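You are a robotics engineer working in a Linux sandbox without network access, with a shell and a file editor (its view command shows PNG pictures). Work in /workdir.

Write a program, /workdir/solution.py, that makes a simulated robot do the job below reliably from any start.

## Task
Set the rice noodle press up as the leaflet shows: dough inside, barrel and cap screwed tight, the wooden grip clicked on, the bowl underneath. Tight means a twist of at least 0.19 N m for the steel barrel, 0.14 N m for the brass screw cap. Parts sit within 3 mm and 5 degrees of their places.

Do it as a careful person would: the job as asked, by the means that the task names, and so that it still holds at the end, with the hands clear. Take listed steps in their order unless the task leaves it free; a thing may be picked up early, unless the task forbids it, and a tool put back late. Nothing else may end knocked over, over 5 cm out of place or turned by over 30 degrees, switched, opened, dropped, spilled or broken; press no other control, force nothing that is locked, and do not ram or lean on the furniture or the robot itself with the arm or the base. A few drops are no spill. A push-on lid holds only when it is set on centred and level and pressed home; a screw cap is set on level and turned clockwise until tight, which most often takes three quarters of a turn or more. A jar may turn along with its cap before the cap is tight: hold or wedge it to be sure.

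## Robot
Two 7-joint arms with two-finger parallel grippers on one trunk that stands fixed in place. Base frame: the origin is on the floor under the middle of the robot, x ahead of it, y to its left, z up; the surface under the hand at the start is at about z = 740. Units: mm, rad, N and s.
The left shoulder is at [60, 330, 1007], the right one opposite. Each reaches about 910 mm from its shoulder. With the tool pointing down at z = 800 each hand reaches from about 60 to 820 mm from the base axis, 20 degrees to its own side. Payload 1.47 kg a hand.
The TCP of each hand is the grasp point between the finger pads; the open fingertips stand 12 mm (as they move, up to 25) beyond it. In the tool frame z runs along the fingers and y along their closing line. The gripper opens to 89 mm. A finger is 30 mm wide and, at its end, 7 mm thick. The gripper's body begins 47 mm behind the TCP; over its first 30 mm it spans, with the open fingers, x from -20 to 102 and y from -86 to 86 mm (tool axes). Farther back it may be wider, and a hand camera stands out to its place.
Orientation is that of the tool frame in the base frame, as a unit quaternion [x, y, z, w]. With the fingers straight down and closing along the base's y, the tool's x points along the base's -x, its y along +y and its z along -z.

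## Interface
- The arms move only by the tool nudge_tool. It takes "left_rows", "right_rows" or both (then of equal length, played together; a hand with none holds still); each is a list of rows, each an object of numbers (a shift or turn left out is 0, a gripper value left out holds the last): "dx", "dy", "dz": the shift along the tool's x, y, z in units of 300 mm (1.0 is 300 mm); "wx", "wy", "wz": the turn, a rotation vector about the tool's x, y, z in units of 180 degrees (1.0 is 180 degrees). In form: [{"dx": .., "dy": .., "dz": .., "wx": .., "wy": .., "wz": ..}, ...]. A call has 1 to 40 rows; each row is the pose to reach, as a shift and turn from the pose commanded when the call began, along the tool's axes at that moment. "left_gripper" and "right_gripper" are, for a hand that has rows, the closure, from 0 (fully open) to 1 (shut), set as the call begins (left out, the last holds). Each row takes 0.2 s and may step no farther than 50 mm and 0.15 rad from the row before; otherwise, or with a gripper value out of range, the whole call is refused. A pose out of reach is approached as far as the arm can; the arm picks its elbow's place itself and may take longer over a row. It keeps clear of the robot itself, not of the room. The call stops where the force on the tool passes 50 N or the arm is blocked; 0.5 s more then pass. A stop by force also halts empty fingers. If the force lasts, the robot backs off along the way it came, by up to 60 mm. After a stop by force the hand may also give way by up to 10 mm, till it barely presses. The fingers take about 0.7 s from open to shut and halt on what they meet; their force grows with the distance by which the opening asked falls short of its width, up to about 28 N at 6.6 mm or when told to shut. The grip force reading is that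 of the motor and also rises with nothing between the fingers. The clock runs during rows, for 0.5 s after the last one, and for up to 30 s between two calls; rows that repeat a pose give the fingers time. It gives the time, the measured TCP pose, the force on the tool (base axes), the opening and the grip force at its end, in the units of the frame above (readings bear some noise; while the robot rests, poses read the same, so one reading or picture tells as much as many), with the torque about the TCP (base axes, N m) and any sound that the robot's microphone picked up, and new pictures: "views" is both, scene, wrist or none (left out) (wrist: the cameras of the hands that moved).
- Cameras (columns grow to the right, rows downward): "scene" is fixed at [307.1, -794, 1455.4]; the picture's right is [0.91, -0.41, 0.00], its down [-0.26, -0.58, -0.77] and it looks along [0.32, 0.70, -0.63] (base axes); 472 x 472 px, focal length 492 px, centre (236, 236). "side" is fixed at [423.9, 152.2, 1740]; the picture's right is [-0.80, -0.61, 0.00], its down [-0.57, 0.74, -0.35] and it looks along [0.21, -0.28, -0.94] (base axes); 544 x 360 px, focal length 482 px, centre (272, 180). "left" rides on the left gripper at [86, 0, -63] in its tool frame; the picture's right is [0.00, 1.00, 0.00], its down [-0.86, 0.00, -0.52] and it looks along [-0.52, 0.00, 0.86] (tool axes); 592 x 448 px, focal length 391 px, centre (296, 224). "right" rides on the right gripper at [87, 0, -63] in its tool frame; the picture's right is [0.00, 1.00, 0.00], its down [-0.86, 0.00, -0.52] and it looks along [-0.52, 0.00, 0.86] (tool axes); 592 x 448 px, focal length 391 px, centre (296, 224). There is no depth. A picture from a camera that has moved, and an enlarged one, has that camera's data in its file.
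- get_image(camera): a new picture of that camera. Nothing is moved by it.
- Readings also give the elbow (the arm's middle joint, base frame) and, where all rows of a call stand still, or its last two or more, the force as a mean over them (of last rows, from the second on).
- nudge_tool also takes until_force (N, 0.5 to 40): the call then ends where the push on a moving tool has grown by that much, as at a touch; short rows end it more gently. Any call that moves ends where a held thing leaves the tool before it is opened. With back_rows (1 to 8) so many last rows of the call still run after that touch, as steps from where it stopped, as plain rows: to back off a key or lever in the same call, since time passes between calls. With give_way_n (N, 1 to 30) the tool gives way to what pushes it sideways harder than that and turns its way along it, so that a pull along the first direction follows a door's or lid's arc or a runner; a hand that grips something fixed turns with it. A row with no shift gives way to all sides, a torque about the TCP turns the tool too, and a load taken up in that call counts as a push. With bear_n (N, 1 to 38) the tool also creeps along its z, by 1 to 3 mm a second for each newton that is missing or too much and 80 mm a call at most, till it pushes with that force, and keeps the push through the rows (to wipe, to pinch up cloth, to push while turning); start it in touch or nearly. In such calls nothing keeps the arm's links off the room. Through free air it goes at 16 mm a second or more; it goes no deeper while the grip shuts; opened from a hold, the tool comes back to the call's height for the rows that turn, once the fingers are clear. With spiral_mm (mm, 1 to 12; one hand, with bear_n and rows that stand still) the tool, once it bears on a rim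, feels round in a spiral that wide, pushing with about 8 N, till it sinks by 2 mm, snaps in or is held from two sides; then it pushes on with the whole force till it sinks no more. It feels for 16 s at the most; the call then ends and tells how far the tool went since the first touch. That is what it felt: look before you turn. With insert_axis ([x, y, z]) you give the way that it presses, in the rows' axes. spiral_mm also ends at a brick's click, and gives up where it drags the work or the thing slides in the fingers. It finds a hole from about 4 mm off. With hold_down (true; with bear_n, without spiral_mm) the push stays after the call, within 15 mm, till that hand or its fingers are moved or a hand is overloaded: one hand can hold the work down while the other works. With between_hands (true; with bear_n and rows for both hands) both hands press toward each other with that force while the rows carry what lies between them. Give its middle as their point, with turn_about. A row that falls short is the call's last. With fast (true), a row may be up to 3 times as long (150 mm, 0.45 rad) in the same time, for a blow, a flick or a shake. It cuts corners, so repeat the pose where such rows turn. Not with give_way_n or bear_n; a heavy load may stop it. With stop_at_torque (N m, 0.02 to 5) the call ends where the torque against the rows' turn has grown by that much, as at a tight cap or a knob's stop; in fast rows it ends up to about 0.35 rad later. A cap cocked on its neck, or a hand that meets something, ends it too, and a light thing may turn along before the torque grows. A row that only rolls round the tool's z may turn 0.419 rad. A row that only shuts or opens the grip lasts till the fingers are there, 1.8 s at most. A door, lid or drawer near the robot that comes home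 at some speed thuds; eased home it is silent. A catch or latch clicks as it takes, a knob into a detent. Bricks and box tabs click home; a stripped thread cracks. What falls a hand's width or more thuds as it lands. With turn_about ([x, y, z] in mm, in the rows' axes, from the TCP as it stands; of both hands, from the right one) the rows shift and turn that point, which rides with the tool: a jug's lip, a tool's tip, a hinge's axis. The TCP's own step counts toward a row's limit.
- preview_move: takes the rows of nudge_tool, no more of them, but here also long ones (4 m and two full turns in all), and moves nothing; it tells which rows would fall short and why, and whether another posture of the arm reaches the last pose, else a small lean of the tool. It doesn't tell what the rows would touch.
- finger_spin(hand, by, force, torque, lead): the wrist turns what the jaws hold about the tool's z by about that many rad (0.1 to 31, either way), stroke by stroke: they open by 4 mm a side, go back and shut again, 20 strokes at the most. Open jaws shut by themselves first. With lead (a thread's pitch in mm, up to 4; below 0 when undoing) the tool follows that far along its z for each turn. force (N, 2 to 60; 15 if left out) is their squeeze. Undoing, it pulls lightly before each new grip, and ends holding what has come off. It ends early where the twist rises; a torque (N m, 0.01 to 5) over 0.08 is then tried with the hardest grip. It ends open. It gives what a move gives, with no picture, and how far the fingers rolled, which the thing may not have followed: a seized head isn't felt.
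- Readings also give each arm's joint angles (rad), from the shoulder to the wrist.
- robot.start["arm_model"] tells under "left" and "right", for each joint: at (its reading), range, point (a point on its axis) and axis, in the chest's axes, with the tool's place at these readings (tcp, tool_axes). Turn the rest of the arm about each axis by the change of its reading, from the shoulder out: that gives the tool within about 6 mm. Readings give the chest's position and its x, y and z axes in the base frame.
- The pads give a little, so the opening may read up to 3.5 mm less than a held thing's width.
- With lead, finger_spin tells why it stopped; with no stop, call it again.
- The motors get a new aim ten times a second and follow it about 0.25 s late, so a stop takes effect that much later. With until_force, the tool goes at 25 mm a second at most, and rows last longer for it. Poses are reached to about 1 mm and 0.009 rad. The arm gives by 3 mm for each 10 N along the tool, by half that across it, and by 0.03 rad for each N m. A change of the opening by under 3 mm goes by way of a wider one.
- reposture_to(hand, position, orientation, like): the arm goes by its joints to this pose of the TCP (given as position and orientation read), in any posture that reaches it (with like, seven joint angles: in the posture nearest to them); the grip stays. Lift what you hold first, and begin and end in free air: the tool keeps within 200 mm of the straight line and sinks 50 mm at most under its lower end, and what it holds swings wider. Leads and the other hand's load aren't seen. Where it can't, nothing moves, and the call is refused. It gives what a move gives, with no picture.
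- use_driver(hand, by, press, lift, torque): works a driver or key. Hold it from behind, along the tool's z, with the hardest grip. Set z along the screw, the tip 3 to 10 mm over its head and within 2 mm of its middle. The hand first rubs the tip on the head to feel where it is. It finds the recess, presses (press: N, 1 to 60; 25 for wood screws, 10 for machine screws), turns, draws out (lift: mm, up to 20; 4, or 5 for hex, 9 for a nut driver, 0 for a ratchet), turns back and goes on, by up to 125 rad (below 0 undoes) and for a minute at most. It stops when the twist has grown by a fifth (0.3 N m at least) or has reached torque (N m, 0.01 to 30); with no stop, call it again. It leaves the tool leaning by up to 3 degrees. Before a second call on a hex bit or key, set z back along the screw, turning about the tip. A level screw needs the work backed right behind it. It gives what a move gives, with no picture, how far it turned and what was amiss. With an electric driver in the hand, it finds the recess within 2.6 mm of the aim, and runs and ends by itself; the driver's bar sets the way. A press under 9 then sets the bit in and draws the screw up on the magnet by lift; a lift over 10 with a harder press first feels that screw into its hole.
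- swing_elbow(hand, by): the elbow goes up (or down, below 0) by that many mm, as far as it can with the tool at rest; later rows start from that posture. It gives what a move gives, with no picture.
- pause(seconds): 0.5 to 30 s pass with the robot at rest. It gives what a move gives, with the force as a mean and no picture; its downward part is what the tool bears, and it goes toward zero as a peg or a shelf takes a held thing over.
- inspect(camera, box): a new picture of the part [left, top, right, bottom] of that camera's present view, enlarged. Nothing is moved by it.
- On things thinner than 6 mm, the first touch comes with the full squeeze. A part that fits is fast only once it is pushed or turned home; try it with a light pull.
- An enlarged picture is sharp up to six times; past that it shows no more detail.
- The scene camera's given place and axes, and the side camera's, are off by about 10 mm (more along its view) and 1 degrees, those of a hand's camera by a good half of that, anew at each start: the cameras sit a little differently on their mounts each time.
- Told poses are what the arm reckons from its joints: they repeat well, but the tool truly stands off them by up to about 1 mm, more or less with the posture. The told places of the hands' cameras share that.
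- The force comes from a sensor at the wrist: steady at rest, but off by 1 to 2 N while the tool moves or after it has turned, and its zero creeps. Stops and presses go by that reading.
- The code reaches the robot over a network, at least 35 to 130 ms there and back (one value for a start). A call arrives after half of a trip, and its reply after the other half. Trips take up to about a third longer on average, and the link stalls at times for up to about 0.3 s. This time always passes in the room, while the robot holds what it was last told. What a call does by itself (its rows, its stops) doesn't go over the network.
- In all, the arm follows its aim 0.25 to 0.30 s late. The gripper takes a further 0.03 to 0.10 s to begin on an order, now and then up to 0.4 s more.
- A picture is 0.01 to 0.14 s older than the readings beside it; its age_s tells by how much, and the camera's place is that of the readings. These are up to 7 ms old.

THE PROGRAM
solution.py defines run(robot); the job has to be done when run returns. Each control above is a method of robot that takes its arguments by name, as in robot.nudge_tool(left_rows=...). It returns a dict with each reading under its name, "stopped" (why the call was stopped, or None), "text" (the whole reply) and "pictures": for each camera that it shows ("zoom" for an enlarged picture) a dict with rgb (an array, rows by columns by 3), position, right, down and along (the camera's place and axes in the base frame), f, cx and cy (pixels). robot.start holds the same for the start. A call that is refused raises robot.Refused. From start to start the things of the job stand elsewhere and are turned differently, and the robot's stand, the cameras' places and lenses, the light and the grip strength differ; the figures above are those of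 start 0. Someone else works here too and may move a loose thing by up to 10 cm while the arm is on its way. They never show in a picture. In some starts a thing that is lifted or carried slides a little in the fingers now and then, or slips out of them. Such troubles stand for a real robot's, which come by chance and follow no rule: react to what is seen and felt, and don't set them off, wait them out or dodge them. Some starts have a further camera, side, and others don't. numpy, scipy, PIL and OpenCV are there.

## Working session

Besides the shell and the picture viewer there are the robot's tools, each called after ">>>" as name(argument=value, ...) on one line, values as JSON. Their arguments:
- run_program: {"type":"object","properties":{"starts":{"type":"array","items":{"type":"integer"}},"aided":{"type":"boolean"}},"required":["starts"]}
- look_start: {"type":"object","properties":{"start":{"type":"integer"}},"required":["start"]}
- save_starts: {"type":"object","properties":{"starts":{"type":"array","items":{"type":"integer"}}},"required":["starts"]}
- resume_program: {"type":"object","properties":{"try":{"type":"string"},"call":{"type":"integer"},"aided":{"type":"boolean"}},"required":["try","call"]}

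Start 0 reads:
t: 0.0
left_position: [442.8, 134.2, 1026.2]
left_orientation: [0.0, 1.0, 0.0, 0.0]
left_ft_force: [0.0, 0.0, 0.0]
left_wrist_torque: [0.0, 0.0, 0.0]
left_opening: 88.7
left_gripper_force: 0.2
left_joint angles: [0.909, -0.178, -0.403, 2.046, -0.073, 1.26, -2.608]
left_elbow: [74.0, 346.2, 1304.1]
right_position: [392.0, -245.7, 1117.3]
right_orientation: [-0.001, 1.0, 0.0, 0.0]
right_ft_force: [0.0, 0.0, 0.0]
right_wrist_torque: [0.0, 0.0, 0.0]
right_opening: 88.7
right_gripper_force: 0.1
right_joint angles: [1.344, -0.679, -0.714, 2.009, -0.426, 1.67, -2.436]
right_elbow: [59.1, -486.9, 1260.0]
chest position: [-0.1, -0.0, 1006.9]
chest axes: [[1.0, 0.0004, 0.0], [-0.0004, 1.0, 0.0], [0.0, 0.0, 1.0]]
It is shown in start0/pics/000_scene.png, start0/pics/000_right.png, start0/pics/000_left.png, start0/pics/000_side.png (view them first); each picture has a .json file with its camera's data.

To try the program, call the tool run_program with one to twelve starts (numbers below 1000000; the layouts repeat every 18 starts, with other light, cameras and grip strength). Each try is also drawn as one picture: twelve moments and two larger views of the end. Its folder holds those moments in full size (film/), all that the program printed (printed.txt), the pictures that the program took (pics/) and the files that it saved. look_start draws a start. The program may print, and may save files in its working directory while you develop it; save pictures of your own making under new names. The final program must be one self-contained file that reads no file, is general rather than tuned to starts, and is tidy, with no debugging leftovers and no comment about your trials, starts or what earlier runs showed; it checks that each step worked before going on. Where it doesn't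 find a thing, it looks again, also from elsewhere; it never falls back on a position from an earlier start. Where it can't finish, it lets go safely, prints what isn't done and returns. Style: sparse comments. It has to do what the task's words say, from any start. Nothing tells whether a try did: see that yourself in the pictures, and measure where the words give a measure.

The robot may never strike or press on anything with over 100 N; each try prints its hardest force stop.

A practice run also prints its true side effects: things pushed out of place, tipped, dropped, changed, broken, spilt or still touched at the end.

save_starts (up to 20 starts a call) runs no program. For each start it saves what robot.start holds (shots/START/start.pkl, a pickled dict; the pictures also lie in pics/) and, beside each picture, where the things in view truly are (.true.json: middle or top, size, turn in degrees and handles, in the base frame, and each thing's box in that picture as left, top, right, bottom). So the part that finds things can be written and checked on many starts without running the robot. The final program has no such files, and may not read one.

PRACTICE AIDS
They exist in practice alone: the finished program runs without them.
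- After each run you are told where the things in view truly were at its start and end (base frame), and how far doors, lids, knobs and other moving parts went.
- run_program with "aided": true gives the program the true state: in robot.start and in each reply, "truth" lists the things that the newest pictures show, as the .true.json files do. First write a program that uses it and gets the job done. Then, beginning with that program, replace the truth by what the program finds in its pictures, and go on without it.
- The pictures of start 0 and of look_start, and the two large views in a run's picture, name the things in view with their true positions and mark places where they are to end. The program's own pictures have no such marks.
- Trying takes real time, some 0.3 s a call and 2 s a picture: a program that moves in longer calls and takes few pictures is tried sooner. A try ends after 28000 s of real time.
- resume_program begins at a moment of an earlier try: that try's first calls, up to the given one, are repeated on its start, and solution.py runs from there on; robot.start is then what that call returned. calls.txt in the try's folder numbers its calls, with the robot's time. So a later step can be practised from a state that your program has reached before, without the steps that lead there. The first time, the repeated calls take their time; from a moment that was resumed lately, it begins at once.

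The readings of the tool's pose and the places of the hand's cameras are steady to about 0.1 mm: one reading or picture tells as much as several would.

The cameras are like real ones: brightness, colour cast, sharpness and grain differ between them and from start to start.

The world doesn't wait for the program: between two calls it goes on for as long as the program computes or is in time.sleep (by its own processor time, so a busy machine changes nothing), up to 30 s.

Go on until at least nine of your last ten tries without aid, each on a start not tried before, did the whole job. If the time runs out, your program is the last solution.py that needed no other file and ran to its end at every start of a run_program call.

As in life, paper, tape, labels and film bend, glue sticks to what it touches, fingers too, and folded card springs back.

```bash
cd /workdir; ls -laR . | head -50; nproc; free -g; python3 -c "import cv2, scipy, numpy; print(cv2.__version__, scipy.__version__, numpy.__version__)"; for f in start0/pics/*.json; do echo $f; cat $f; echo; done
```

```text
.:
total 16
drwxr-xr-x  4 agent agent 4096 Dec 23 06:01 .
drwxr-xr-x 22 root  root  4096 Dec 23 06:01 ..
drwxr-xr-x  2 agent agent 4096 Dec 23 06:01 pics
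drwxr-xr-x  3 agent agent 4096 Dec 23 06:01 start0

./pics:
total 8
drwxr-xr-x 2 agent agent 4096 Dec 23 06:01 .
drwxr-xr-x 4 agent agent 4096 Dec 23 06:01 ..

./start0:
total 12
drwxr-xr-x 3 agent agent 4096 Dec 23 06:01 .
drwxr-xr-x 4 agent agent 4096 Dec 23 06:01 ..
drwxr-xr-x 2 agent agent 4096 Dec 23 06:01 pics

./start0/pics:
total 1292
drwxr-xr-x 2 agent agent   4096 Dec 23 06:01 .
drwxr-xr-x 3 agent agent   4096 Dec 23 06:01 ..
-rw-r--r-- 1 agent agent    190 Jan  1  1970 000_left.json
-rw-r--r-- 1 agent agent 338737 Jan  1  1970 000_left.png
-rw-r--r-- 1 agent agent    194 Jan  1  1970 000_right.json
-rw-r--r-- 1 agent agent 304529 Jan  1  1970 000_right.png
-rw-r--r-- 1 agent agent    196 Jan  1  1970 000_scene.json
-rw-r--r-- 1 agent agent 330799 Jan  1  1970 000_scene.png
-rw-r--r-- 1 agent agent    196 Jan  1  1970 000_side.json
-rw-r--r-- 1 agent agent 317614 Jan  1  1970 000_side.png
2
               total        used        free      shared  buff/cache   available
Mem:               3           0           3           0           0           3
Swap:              0           0           0
4.12.0 1.16.1 2.3.5
start0/pics/000_left.json
{"position": [356.8, 134.7, 1089.9], "right": [-0.0008, 1.0, -0.0005], "down": [0.8563, 0.001, 0.5164], "along": [0.5164, 0.0, -0.8563], "f": 391.3, "cx": 296.0, "cy": 224.0, "age_s": 0.019}
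start0/pics/000_right.json
{"position": [305.7, -245.8, 1180.8], "right": [-0.0017, 1.0, -0.0017], "down": [0.8559, 0.0023, 0.517], "along": [0.517, -0.0005, -0.8559], "f": 391.3, "cx": 296.0, "cy": 224.0, "age_s": 0.033}
start0/pics/000_scene.json
{"position": [307.1, -794.0, 1455.4], "right": [0.9107, -0.413, 0.0], "down": [-0.2619, -0.5775, -0.7733], "along": [0.3193, 0.7042, -0.6341], "f": 492.3, "cx": 236.0, "cy": 236.0, "age_s": 0.033}
start0/pics/000_side.json
{"position": [423.9, 152.2, 1740.0], "right": [-0.7951, -0.6065, 0.0], "down": [-0.5673, 0.7438, -0.3535], "along": [0.2144, -0.281, -0.9354], "f": 482.0, "cx": 272.0, "cy": 180.0, "age_s": 0.042}
```

View /workdir/start0/pics/000_scene.png

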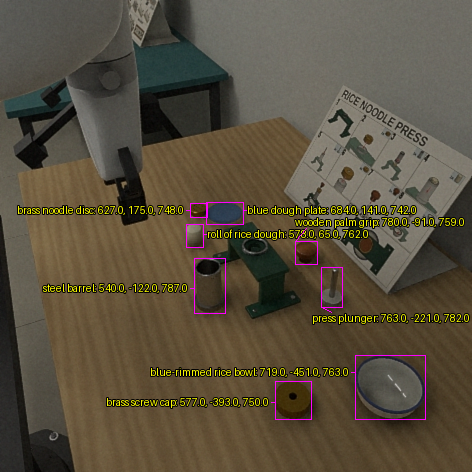

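View /workdir/start0/pics/000_right.png

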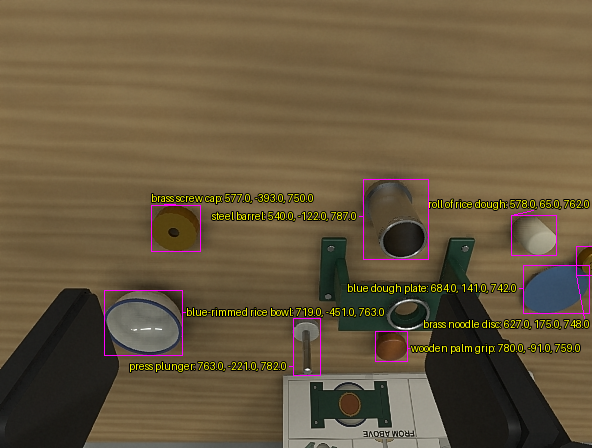

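View /workdir/start0/pics/000_left.png

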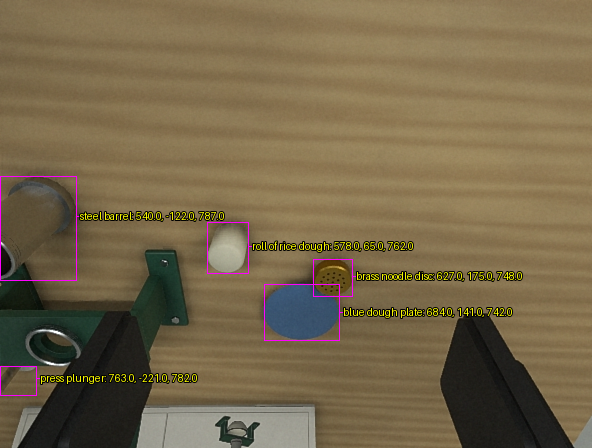

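View /workdir/start0/pics/000_side.png

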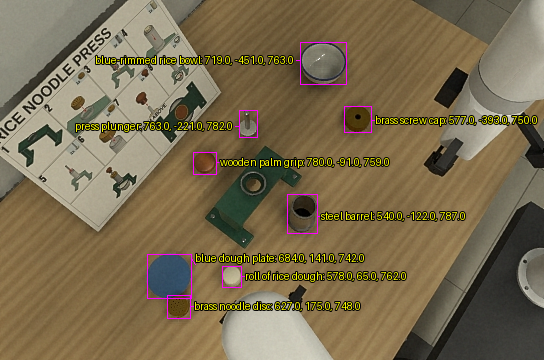

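>>> save_starts(starts=[0,1,2,3,4,5,6,7,8,9,10,11,12,13,14,15,16,17])

```text
shots/0: start.pkl, pics/000_scene.true.json, pics/000_right.true.json, pics/000_left.true.json, pics/000_side.true.json
shots/1: start.pkl, pics/000_scene.true.json, pics/000_right.true.json, pics/000_left.true.json, pics/000_side.true.json
shots/2: start.pkl, pics/000_scene.true.json, pics/000_right.true.json, pics/000_left.true.json, pics/000_side.true.json
shots/3: start.pkl, pics/000_scene.true.json, pics/000_right.true.json, pics/000_left.true.json, pics/000_side.true.json
shots/4: start.pkl, pics/000_scene.true.json, pics/000_right.true.json, pics/000_left.true.json, pics/000_side.true.json
shots/5: start.pkl, pics/000_scene.true.json, pics/000_right.true.json, pics/000_left.true.json, pics/000_side.true.json
shots/6: start.pkl, pics/000_scene.true.json, pics/000_right.true.json, pics/000_left.true.json, pics/000_side.true.json
shots/7: start.pkl, pics/000_scene.true.json, pics/000_right.true.json, pics/000_left.true.json, pics/000_side.true.json
shots/8: start.pkl, pics/000_scene.true.json, pics/000_right.true.json, pics/000_left.true.json, pics/000_side.true.json
shots/9: start.pkl, pics/000_scene.true.json, pics/000_right.true.json, pics/000_left.true.json, pics/000_side.true.json
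shots/10: start.pkl, pics/000_scene.true.json, pics/000_right.true.json, pics/000_left.true.json, pics/000_side.true.json
shots/11: start.pkl, pics/000_scene.true.json, pics/000_right.true.json, pics/000_left.true.json, pics/000_side.true.json
shots/12: start.pkl, pics/000_scene.true.json, pics/000_right.true.json, pics/000_left.true.json, pics/000_side.true.json
shots/13: start.pkl, pics/000_scene.true.json, pics/000_right.true.json, pics/000_left.true.json, pics/000_side.true.json
shots/14: start.pkl, pics/000_scene.true.json, pics/000_right.true.json, pics/000_left.true.json, pics/000_side.true.json
shots/15: start.pkl, pics/000_scene.true.json, pics/000_right.true.json, pics/000_left.true.json, pics/000_side.true.json
shots/16: start.pkl, pics/000_scene.true.json, pics/000_right.true.json, pics/000_left.true.json, pics/000_side.true.json
shots/17: start.pkl, pics/000_scene.true.json, pics/000_right.true.json, pics/000_left.true.json, pics/000_side.true.json
```

```bash
cd /workdir; cat > solution.py <<'EOF'
import numpy as np, pickle
from PIL import Image
def run(robot):
    print({k:v for k,v in robot.start.items() if k not in ('pictures',)})
    print(dir(robot))
    r = robot.inspect(camera='scene', box=[280,80,472,300])
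    print(r['text'])
    print({k:v for k,v in r.items() if k not in ('pictures','text')})
    r = robot.inspect(camera='side', box=[0,0,230,230])
    r = robot.inspect(camera='scene', box=[180,190,360,330])
EOF
```

```text
(no output)
```

>>> run_program(starts=[0], aided=true)

```text
start 0: the program ran to its end; ended at 0 s after 3 calls; force stops 0; side effects: none; picture: runs/002_start0/film.png
truly, at the start (base frame, mm): brass noodle disc middle [627.0, 175.0, 748.0], turned 116.0 degrees; roll of rice dough middle [578.0, 65.0, 762.0], turned -31.0 degrees; press plunger middle [763.0, -221.0, 782.0], turned 112.0 degrees; blue-rimmed rice bowl middle [719.0, -451.0, 763.0], turned 0.0 degrees; steel barrel middle [540.0, -122.0, 787.0], turned 165.0 degrees; brass screw cap middle [577.0, -393.0, 750.0], turned -145.0 degrees; wooden palm grip middle [780.0, -91.0, 759.0], turned 36.0 degrees; blue dough plate middle [684.0, 141.0, 742.0], turned -64.0 degrees
truly, at the end (base frame, mm): brass noodle disc middle [627.0, 175.0, 748.0], turned 116.0 degrees; roll of rice dough middle [578.0, 65.0, 762.0], turned -31.0 degrees; press plunger middle [763.0, -221.0, 782.0], turned 112.0 degrees; blue-rimmed rice bowl middle [719.0, -451.0, 763.0], turned 0.0 degrees; steel barrel middle [540.0, -122.0, 787.0], turned 165.0 degrees; brass screw cap middle [577.0, -393.0, 750.0], turned -145.0 degrees; wooden palm grip middle [780.0, -91.0, 759.0], turned 36.0 degrees; blue dough plate middle [684.0, 141.0, 742.0], turned -64.0 degrees
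, -0.71454, 2.0087, -0.42673, 1.67011, -2.437], 'range': [[-3.05433, 3.05433], [-2.02458, 2.05949], [-3.05433, 3.05433], [-0.05236, 3.15905], [-3.05433, 3.05433], [-1.65806, 3.10669], [-3.05433, 3.05433]], 'point': [[60.0, -330.0, 0.0], [60.0, -330.0, 0.0], [18.7, -509.2, 228.1], [59.1, -486.9, 253.0], [334.1, -294.9, 357.2], [334.1, -294.9, 357.2], [392.0, -245.7, 260.2]], 'axis': [[0.0, 0.0, 1.0], [-0.9744, 0.2246, 0.0], [-0.141, -0.6117, 0.7784], [-0.6215, 0.6668, 0.4114], [0.7577, 0.645, 0.0993], [-0.6481, 0.7615, -0.0005], [0.0003, -0.0003, -1.0]], 'slides': [False, False, False, False, False, False, False], 'tcp': [392.1, -245.7, 110.4], 'tool_axes': [[-1.0, -0.0005, -0.0003], [-0.0005, 1.0, -0.0003], [0.0003, -0.0003, -1.0]]}}}
['Refused', '__class__', '__delattr__', '__dict__', '__dir__', '__doc__', '__eq__', '__firstlineno__', '__format__', '__ge__', '__getattr__', '__getattribute__', '__getstate__', '__gt__', '__hash__', '__init__', '__init_subclass__', '__le__', '__lt__', '__module__', '__ne__', '__new__', '__reduce__', '__reduce_ex__', '__repr__', '__setattr__', '__sizeof__', '__static_attributes__', '__str__', '__subclasshook__', '__weakref__', '_answer', '_n', 'start']
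2.15 times; it has an f, cx and cy of its own
{'stopped': None, '2.15 times; it has an f, cx and cy of its own': '', 'truth': [{'name': 'brass noodle disc', 'centre': [627.0, 175.0, 748.0], 'size': [42.0, 42.0, 16.0], 'yaw': 116.0, 'tilt': 0, 'foot_top_z': [740.0, 756.0]}, {'name': 'roll of rice dough', 'centre': [578.0, 65.0, 762.0], 'size': [36.0, 36.0, 45.0], 'yaw': -31.0, 'tilt': 0, 'foot_top_z': [740.0, 785.0]}, {'name': 'press plunger', 'centre': [763.0, -221.0, 782.0], 'size': [42.0, 42.0, 85.0], 'yaw': 112.0, 'tilt': 0, 'foot_top_z': [740.0, 825.0]}, {'name': 'blue-rimmed rice bowl', 'centre': [719.0, -451.0, 763.0], 'size': [106.0, 103.0, 47.0], 'yaw': 0.0, 'tilt': 0, 'foot_top_z': [740.0, 787.0]}, {'name': 'steel barrel', 'centre': [540.0, -122.0, 787.0], 'size': [60.0, 60.0, 95.0], 'yaw': 165.0, 'tilt': 0, 'foot_top_z': [740.0, 835.0]}, {'name': 'brass screw cap', 'centre': [577.0, -393.0, 750.0], 'size': [58.0, 58.0, 20.0], 'yaw': -145.0, 'tilt': 0, 'foot_top_z': [740.0, 760.0]}, {'name': 'wooden palm grip', 'centre': [780.0, -91.0, 759.0], 'size': [48.0, 48.0, 38.0], 'yaw': 36.0, 'tilt': 0, 'foot_top_z': [740.0, 778.0]}, {'name': 'blue dough plate', 'centre': [684.0, 141.0, 742.0], 'size': [90.0, 90.0, 5.0], 'yaw': -64.0, 'tilt': 0, 'foot_top_z': [740.0, 745.0]}]}
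```

```bash
cd /workdir; ls -R runs | head -50; cat runs/002_start0/printed.txt | head -c 5000; cat runs/002_start0/calls.txt; cat shots/0/pics/000_scene.true.json; ls shots/*/pics | head -60
```

```text
runs:
002_start0

runs/002_start0:
calls.txt
film
film.png
pics
printed.txt
solution.py

runs/002_start0/film:
00_0s.png
01_0s.png
02_0s.png
03_0s.png
04_0s.png
05_0s.png
06_0s.png
07_0s.png
08_0s.png
09_0s.png
10_0s.png
11_0s.png

runs/002_start0/pics:
000_left.json
000_left.png
000_right.json
000_right.png
000_scene.json
000_scene.png
000_side.json
000_side.png
001_zoom.json
001_zoom.png
002_zoom.json
002_zoom.png
003_zoom.json
003_zoom.png
{'stopped': None, 'text': 't: 0.0\nleft_position: [442.8, 134.2, 1026.2]\nleft_orientation: [0.0, 1.0, 0.0, 0.0]\nleft_ft_force: [0.0, 0.0, 0.0]\nleft_wrist_torque: [0.0, 0.0, 0.0]\nleft_opening: 88.7\nleft_gripper_force: 0.2\nleft_joint angles: [0.909, -0.178, -0.403, 2.046, -0.073, 1.26, -2.608]\nleft_elbow: [74.0, 346.2, 1304.1]\nright_position: [392.0, -245.7, 1117.3]\nright_orientation: [-0.001, 1.0, 0.0, 0.0]\nright_ft_force: [0.0, 0.0, 0.0]\nright_wrist_torque: [0.0, 0.0, 0.0]\nright_opening: 88.7\nright_gripper_force: 0.1\nright_joint angles: [1.344, -0.679, -0.714, 2.009, -0.426, 1.67, -2.436]\nright_elbow: [59.1, -486.9, 1260.0]\nchest position: [-0.1, -0.0, 1006.9]\nchest axes: [[1.0, 0.0004, 0.0], [-0.0004, 1.0, 0.0], [0.0, 0.0, 1.0]]', 't': 0.0, 'left_position': [442.8, 134.2, 1026.2], 'left_orientation': [0.0, 1.0, 0.0, 0.0], 'left_ft_force': [0.0, 0.0, 0.0], 'left_wrist_torque': [0.0, 0.0, 0.0], 'left_opening': 88.7, 'left_gripper_force': 0.2, 'left_joint angles': [0.909, -0.178, -0.403, 2.046, -0.073, 1.26, -2.608], 'left_elbow': [74.0, 346.2, 1304.1], 'right_position': [392.0, -245.7, 1117.3], 'right_orientation':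 [-0.001, 1.0, 0.0, 0.0], 'right_ft_force': [0.0, 0.0, 0.0], 'right_wrist_torque': [0.0, 0.0, 0.0], 'right_opening': 88.7, 'right_gripper_force': 0.1, 'right_joint angles': [1.344, -0.679, -0.714, 2.009, -0.426, 1.67, -2.436], 'right_elbow': [59.1, -486.9, 1260.0], 'chest position': [-0.1, -0.0, 1006.9], 'chest axes': [[1.0, 0.0004, 0.0], [-0.0004, 1.0, 0.0], [0.0, 0.0, 1.0]], 'truth': [{'name': 'brass noodle disc', 'centre': [627.0, 175.0, 748.0], 'size': [42.0, 42.0, 16.0], 'yaw': 116.0, 'tilt': 0, 'foot_top_z': [740.0, 756.0]}, {'name': 'roll of rice dough', 'centre': [578.0, 65.0, 762.0], 'size': [36.0, 36.0, 45.0], 'yaw': -31.0, 'tilt': 0, 'foot_top_z': [740.0, 785.0]}, {'name': 'press plunger', 'centre': [763.0, -221.0, 782.0], 'size': [42.0, 42.0, 85.0], 'yaw': 112.0, 'tilt': 0, 'foot_top_z': [740.0, 825.0]}, {'name': 'blue-rimmed rice bowl', 'centre': [719.0, -451.0, 763.0], 'size': [106.0, 103.0, 47.0], 'yaw': 0.0, 'tilt': 0, 'foot_top_z': [740.0, 787.0]}, {'name': 'steel barrel', 'centre': [540.0, -122.0, 787.0], 'size': [60.0, 60.0, 95.0], 'yaw': 165.0, 'tilt': 0, 'foot_top_z': [740.0, 835.0]}, {'name': 'brass screw cap', 'centre': [577.0, -393.0, 750.0], 'size': [58.0, 58.0, 20.0], 'yaw': -145.0, 'tilt': 0, 'foot_top_z': [740.0, 760.0]}, {'name': 'wooden palm grip', 'centre': [780.0, -91.0, 759.0], 'size': [48.0, 48.0, 38.0], 'yaw': 36.0, 'tilt': 0, 'foot_top_z': [740.0, 778.0]}, {'name': 'blue dough plate', 'centre': [684.0, 141.0, 742.0], 'size': [90.0, 90.0, 5.0], 'yaw': -64.0, 'tilt': 0, 'foot_top_z': [740.0, 745.0]}], 'arm_model': {'left': {'at': [0.90949, -0.17733, -0.403, 2.04553, -0.07278, 1.26065, -2.60717], 'range': [[-3.05433, 3.05433], [-2.02458, 2.05949], [-3.05433, 3.05433], [-0.05236, 3.15905], [-3.05433, 3.05433], [-1.65806, 3.10669], [-3.05433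, 3.05433]], 'point': [[60.0, 330.0, 0.0], [60.0, 330.0, 0.0], [28.3, 370.8, 288.4], [73.7, 345.9, 296.9], [377.5, 172.6, 265.8], [377.5, 172.6, 265.8], [442.9, 134.0, 168.8]], 'axis': [[0.0, 0.0, -1.0], [0.7892, 0.6141, 0.0], [0.1083, -0.1392, -0.9843], [0.4889, 0.8696, -0.0692], [-0.8194, 0.4849, 0.3057], [0.5093, 0.8606, 0.0001], [0.0004, -0.0003, 1.0]], 'slides': [False, False, False, False, False, False, False], 'tcp': [442.9, 134.0, 19.0], 'tool_axes': [[-1.0, 0.0, 0.0004], [0.0, 1.0, 0.0003], [-0.0004, 0.0003, -1.0]]}, 'right': {'at': [1.34425, -0.67858, -0.71454, 2.0087, -0.42673, 1.67011, -2.437], 'range': [[-3.05433, 3.05433], [-2.02458, 2.05949], [-3.05433, 3.05433], [-0.05236, 3.15905], [-3.05433, 3.05433], [-1.65806, 3.10669], [-3.05433, 3.05433]], 'point': [[60.0, -330.0, 0.0], [60.0, -330.0, 0.0], [18.7, -509.2, 228.1], [59.1, -486.9, 253.0], [334.1, -294.9, 357.2], [334.1, -294.9, 357.2], [392.0, -245.7, 260.2]], 'axis': [[0.0, 0.0, 1.0], [-0.9744, 0.2246, 0.0], [-0.141, -0.6117, 0.7784], [-0.6215, 0.6668, 0.4114], [0.7577, 0.645, 0.0993], [-0.6481, 0.7615, -0.0005], [0.0003, -0.0003, -1.0]], 'slides': [False, False, False, False, False, False, False], 'tcp': [392.1, -245.7, 110.4], 'tool_axes': [[-1.0, -0.0005, -0.0003], [-0.0005, 1.0, -0.0003], [0.0003, -0.0003, -1.0]]}}}
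['Refused', '__class__', '__delattr__', '__dict__', '__dir__', '__doc__', '__eq__', '__firstlineno__', '__format__', '__ge__', '__getattr__', '__getattribute__', '__getstate__', '__gt__', '__hash__', '__init__', '__init_subclass__', '__le__', '__lt__', '__module__', '__ne__', '__new__', '__reduce__', '__reduce_ex__', '__repr__', '__setattr__', '__sizeof__', '__static_attributes__', '__str__', '__subclasshook__', '__weakref__', '_answer', '_n', 'start']
2.15 times; it has an f, cx and cy of its own
{'stopped': None, '2.15 times; it has an f, cx and cy of its own': '', 'truth': [{'name': 'brass noodle disc', 'centre': [627.0, 175.0, 748.0], 'size': [42.0, 42.0, 16.0], 'yaw': 116.0, 'tilt': 0, 'foot_top_z': [740.0, 756.0]}, {'name':1 0.1 s inspect
2 0.2 s inspect
3 0.2 s inspect
{"time_s": 0.0, "things": [{"name": "brass noodle disc", "centre": [627.0, 175.0, 748.0], "size": [42.0, 42.0, 16.0], "yaw": 116.0, "tilt": 0, "foot_top_z": [740.0, 756.0], "box": [190, 203, 207, 217]}, {"name": "roll of rice dough", "centre": [578.0, 65.0, 762.0], "size": [36.0, 36.0, 45.0], "yaw": -31.0, "tilt": 0, "foot_top_z": [740.0, 785.0], "box": [186, 224, 203, 247]}, {"name": "press plunger", "centre": [763.0, -221.0, 782.0], "size": [42.0, 42.0, 85.0], "yaw": 112.0, "tilt": 0, "foot_top_z": [740.0, 825.0], "box": [321, 267, 342, 307]}, {"name": "blue-rimmed rice bowl", "centre": [719.0, -451.0, 763.0], "size": [106.0, 103.0, 47.0], "yaw": 0.0, "tilt": 0, "foot_top_z": [740.0, 787.0], "box": [355, 355, 425, 419]}, {"name": "steel barrel", "centre": [540.0, -122.0, 787.0], "size": [60.0, 60.0, 95.0], "yaw": 165.0, "tilt": 0, "foot_top_z": [740.0, 835.0], "box": [194, 258, 225, 313]}, {"name": "brass screw cap", "centre": [577.0, -393.0, 750.0], "size": [58.0, 58.0, 20.0], "yaw": -145.0, "tilt":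 0, "foot_top_z": [740.0, 760.0], "box": [275, 381, 311, 419]}, {"name": "wooden palm grip", "centre": [780.0, -91.0, 759.0], "size": [48.0, 48.0, 38.0], "yaw": 36.0, "tilt": 0, "foot_top_z": [740.0, 778.0], "box": [295, 241, 317, 264]}, {"name": "blue dough plate", "centre": [684.0, 141.0, 742.0], "size": [90.0, 90.0, 5.0], "yaw": -64.0, "tilt": 0, "foot_top_z": [740.0, 745.0], "box": [206, 202, 243, 224]}]}shots/0/pics:
000_left.json
000_left.png
000_left.true.json
000_right.json
000_right.png
000_right.true.json
000_scene.json
000_scene.png
000_scene.true.json
000_side.json
000_side.png
000_side.true.json

shots/1/pics:
000_left.json
000_left.png
000_left.true.json
000_right.json
000_right.png
000_right.true.json
000_scene.json
000_scene.png
000_scene.true.json
000_side.json
000_side.png
000_side.true.json

shots/10/pics:
000_left.json
000_left.png
000_left.true.json
000_right.json
000_right.png
000_right.true.json
000_scene.json
000_scene.png
000_scene.true.json
000_side.json
000_side.png
000_side.true.json

shots/11/pics:
000_left.json
000_left.png
000_left.true.json
000_right.json
000_right.png
000_right.true.json
000_scene.json
000_scene.png
000_scene.true.json
000_side.json
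000_side.png
000_side.true.json

shots/12/pics:
000_left.json
000_left.png
000_left.true.json
```

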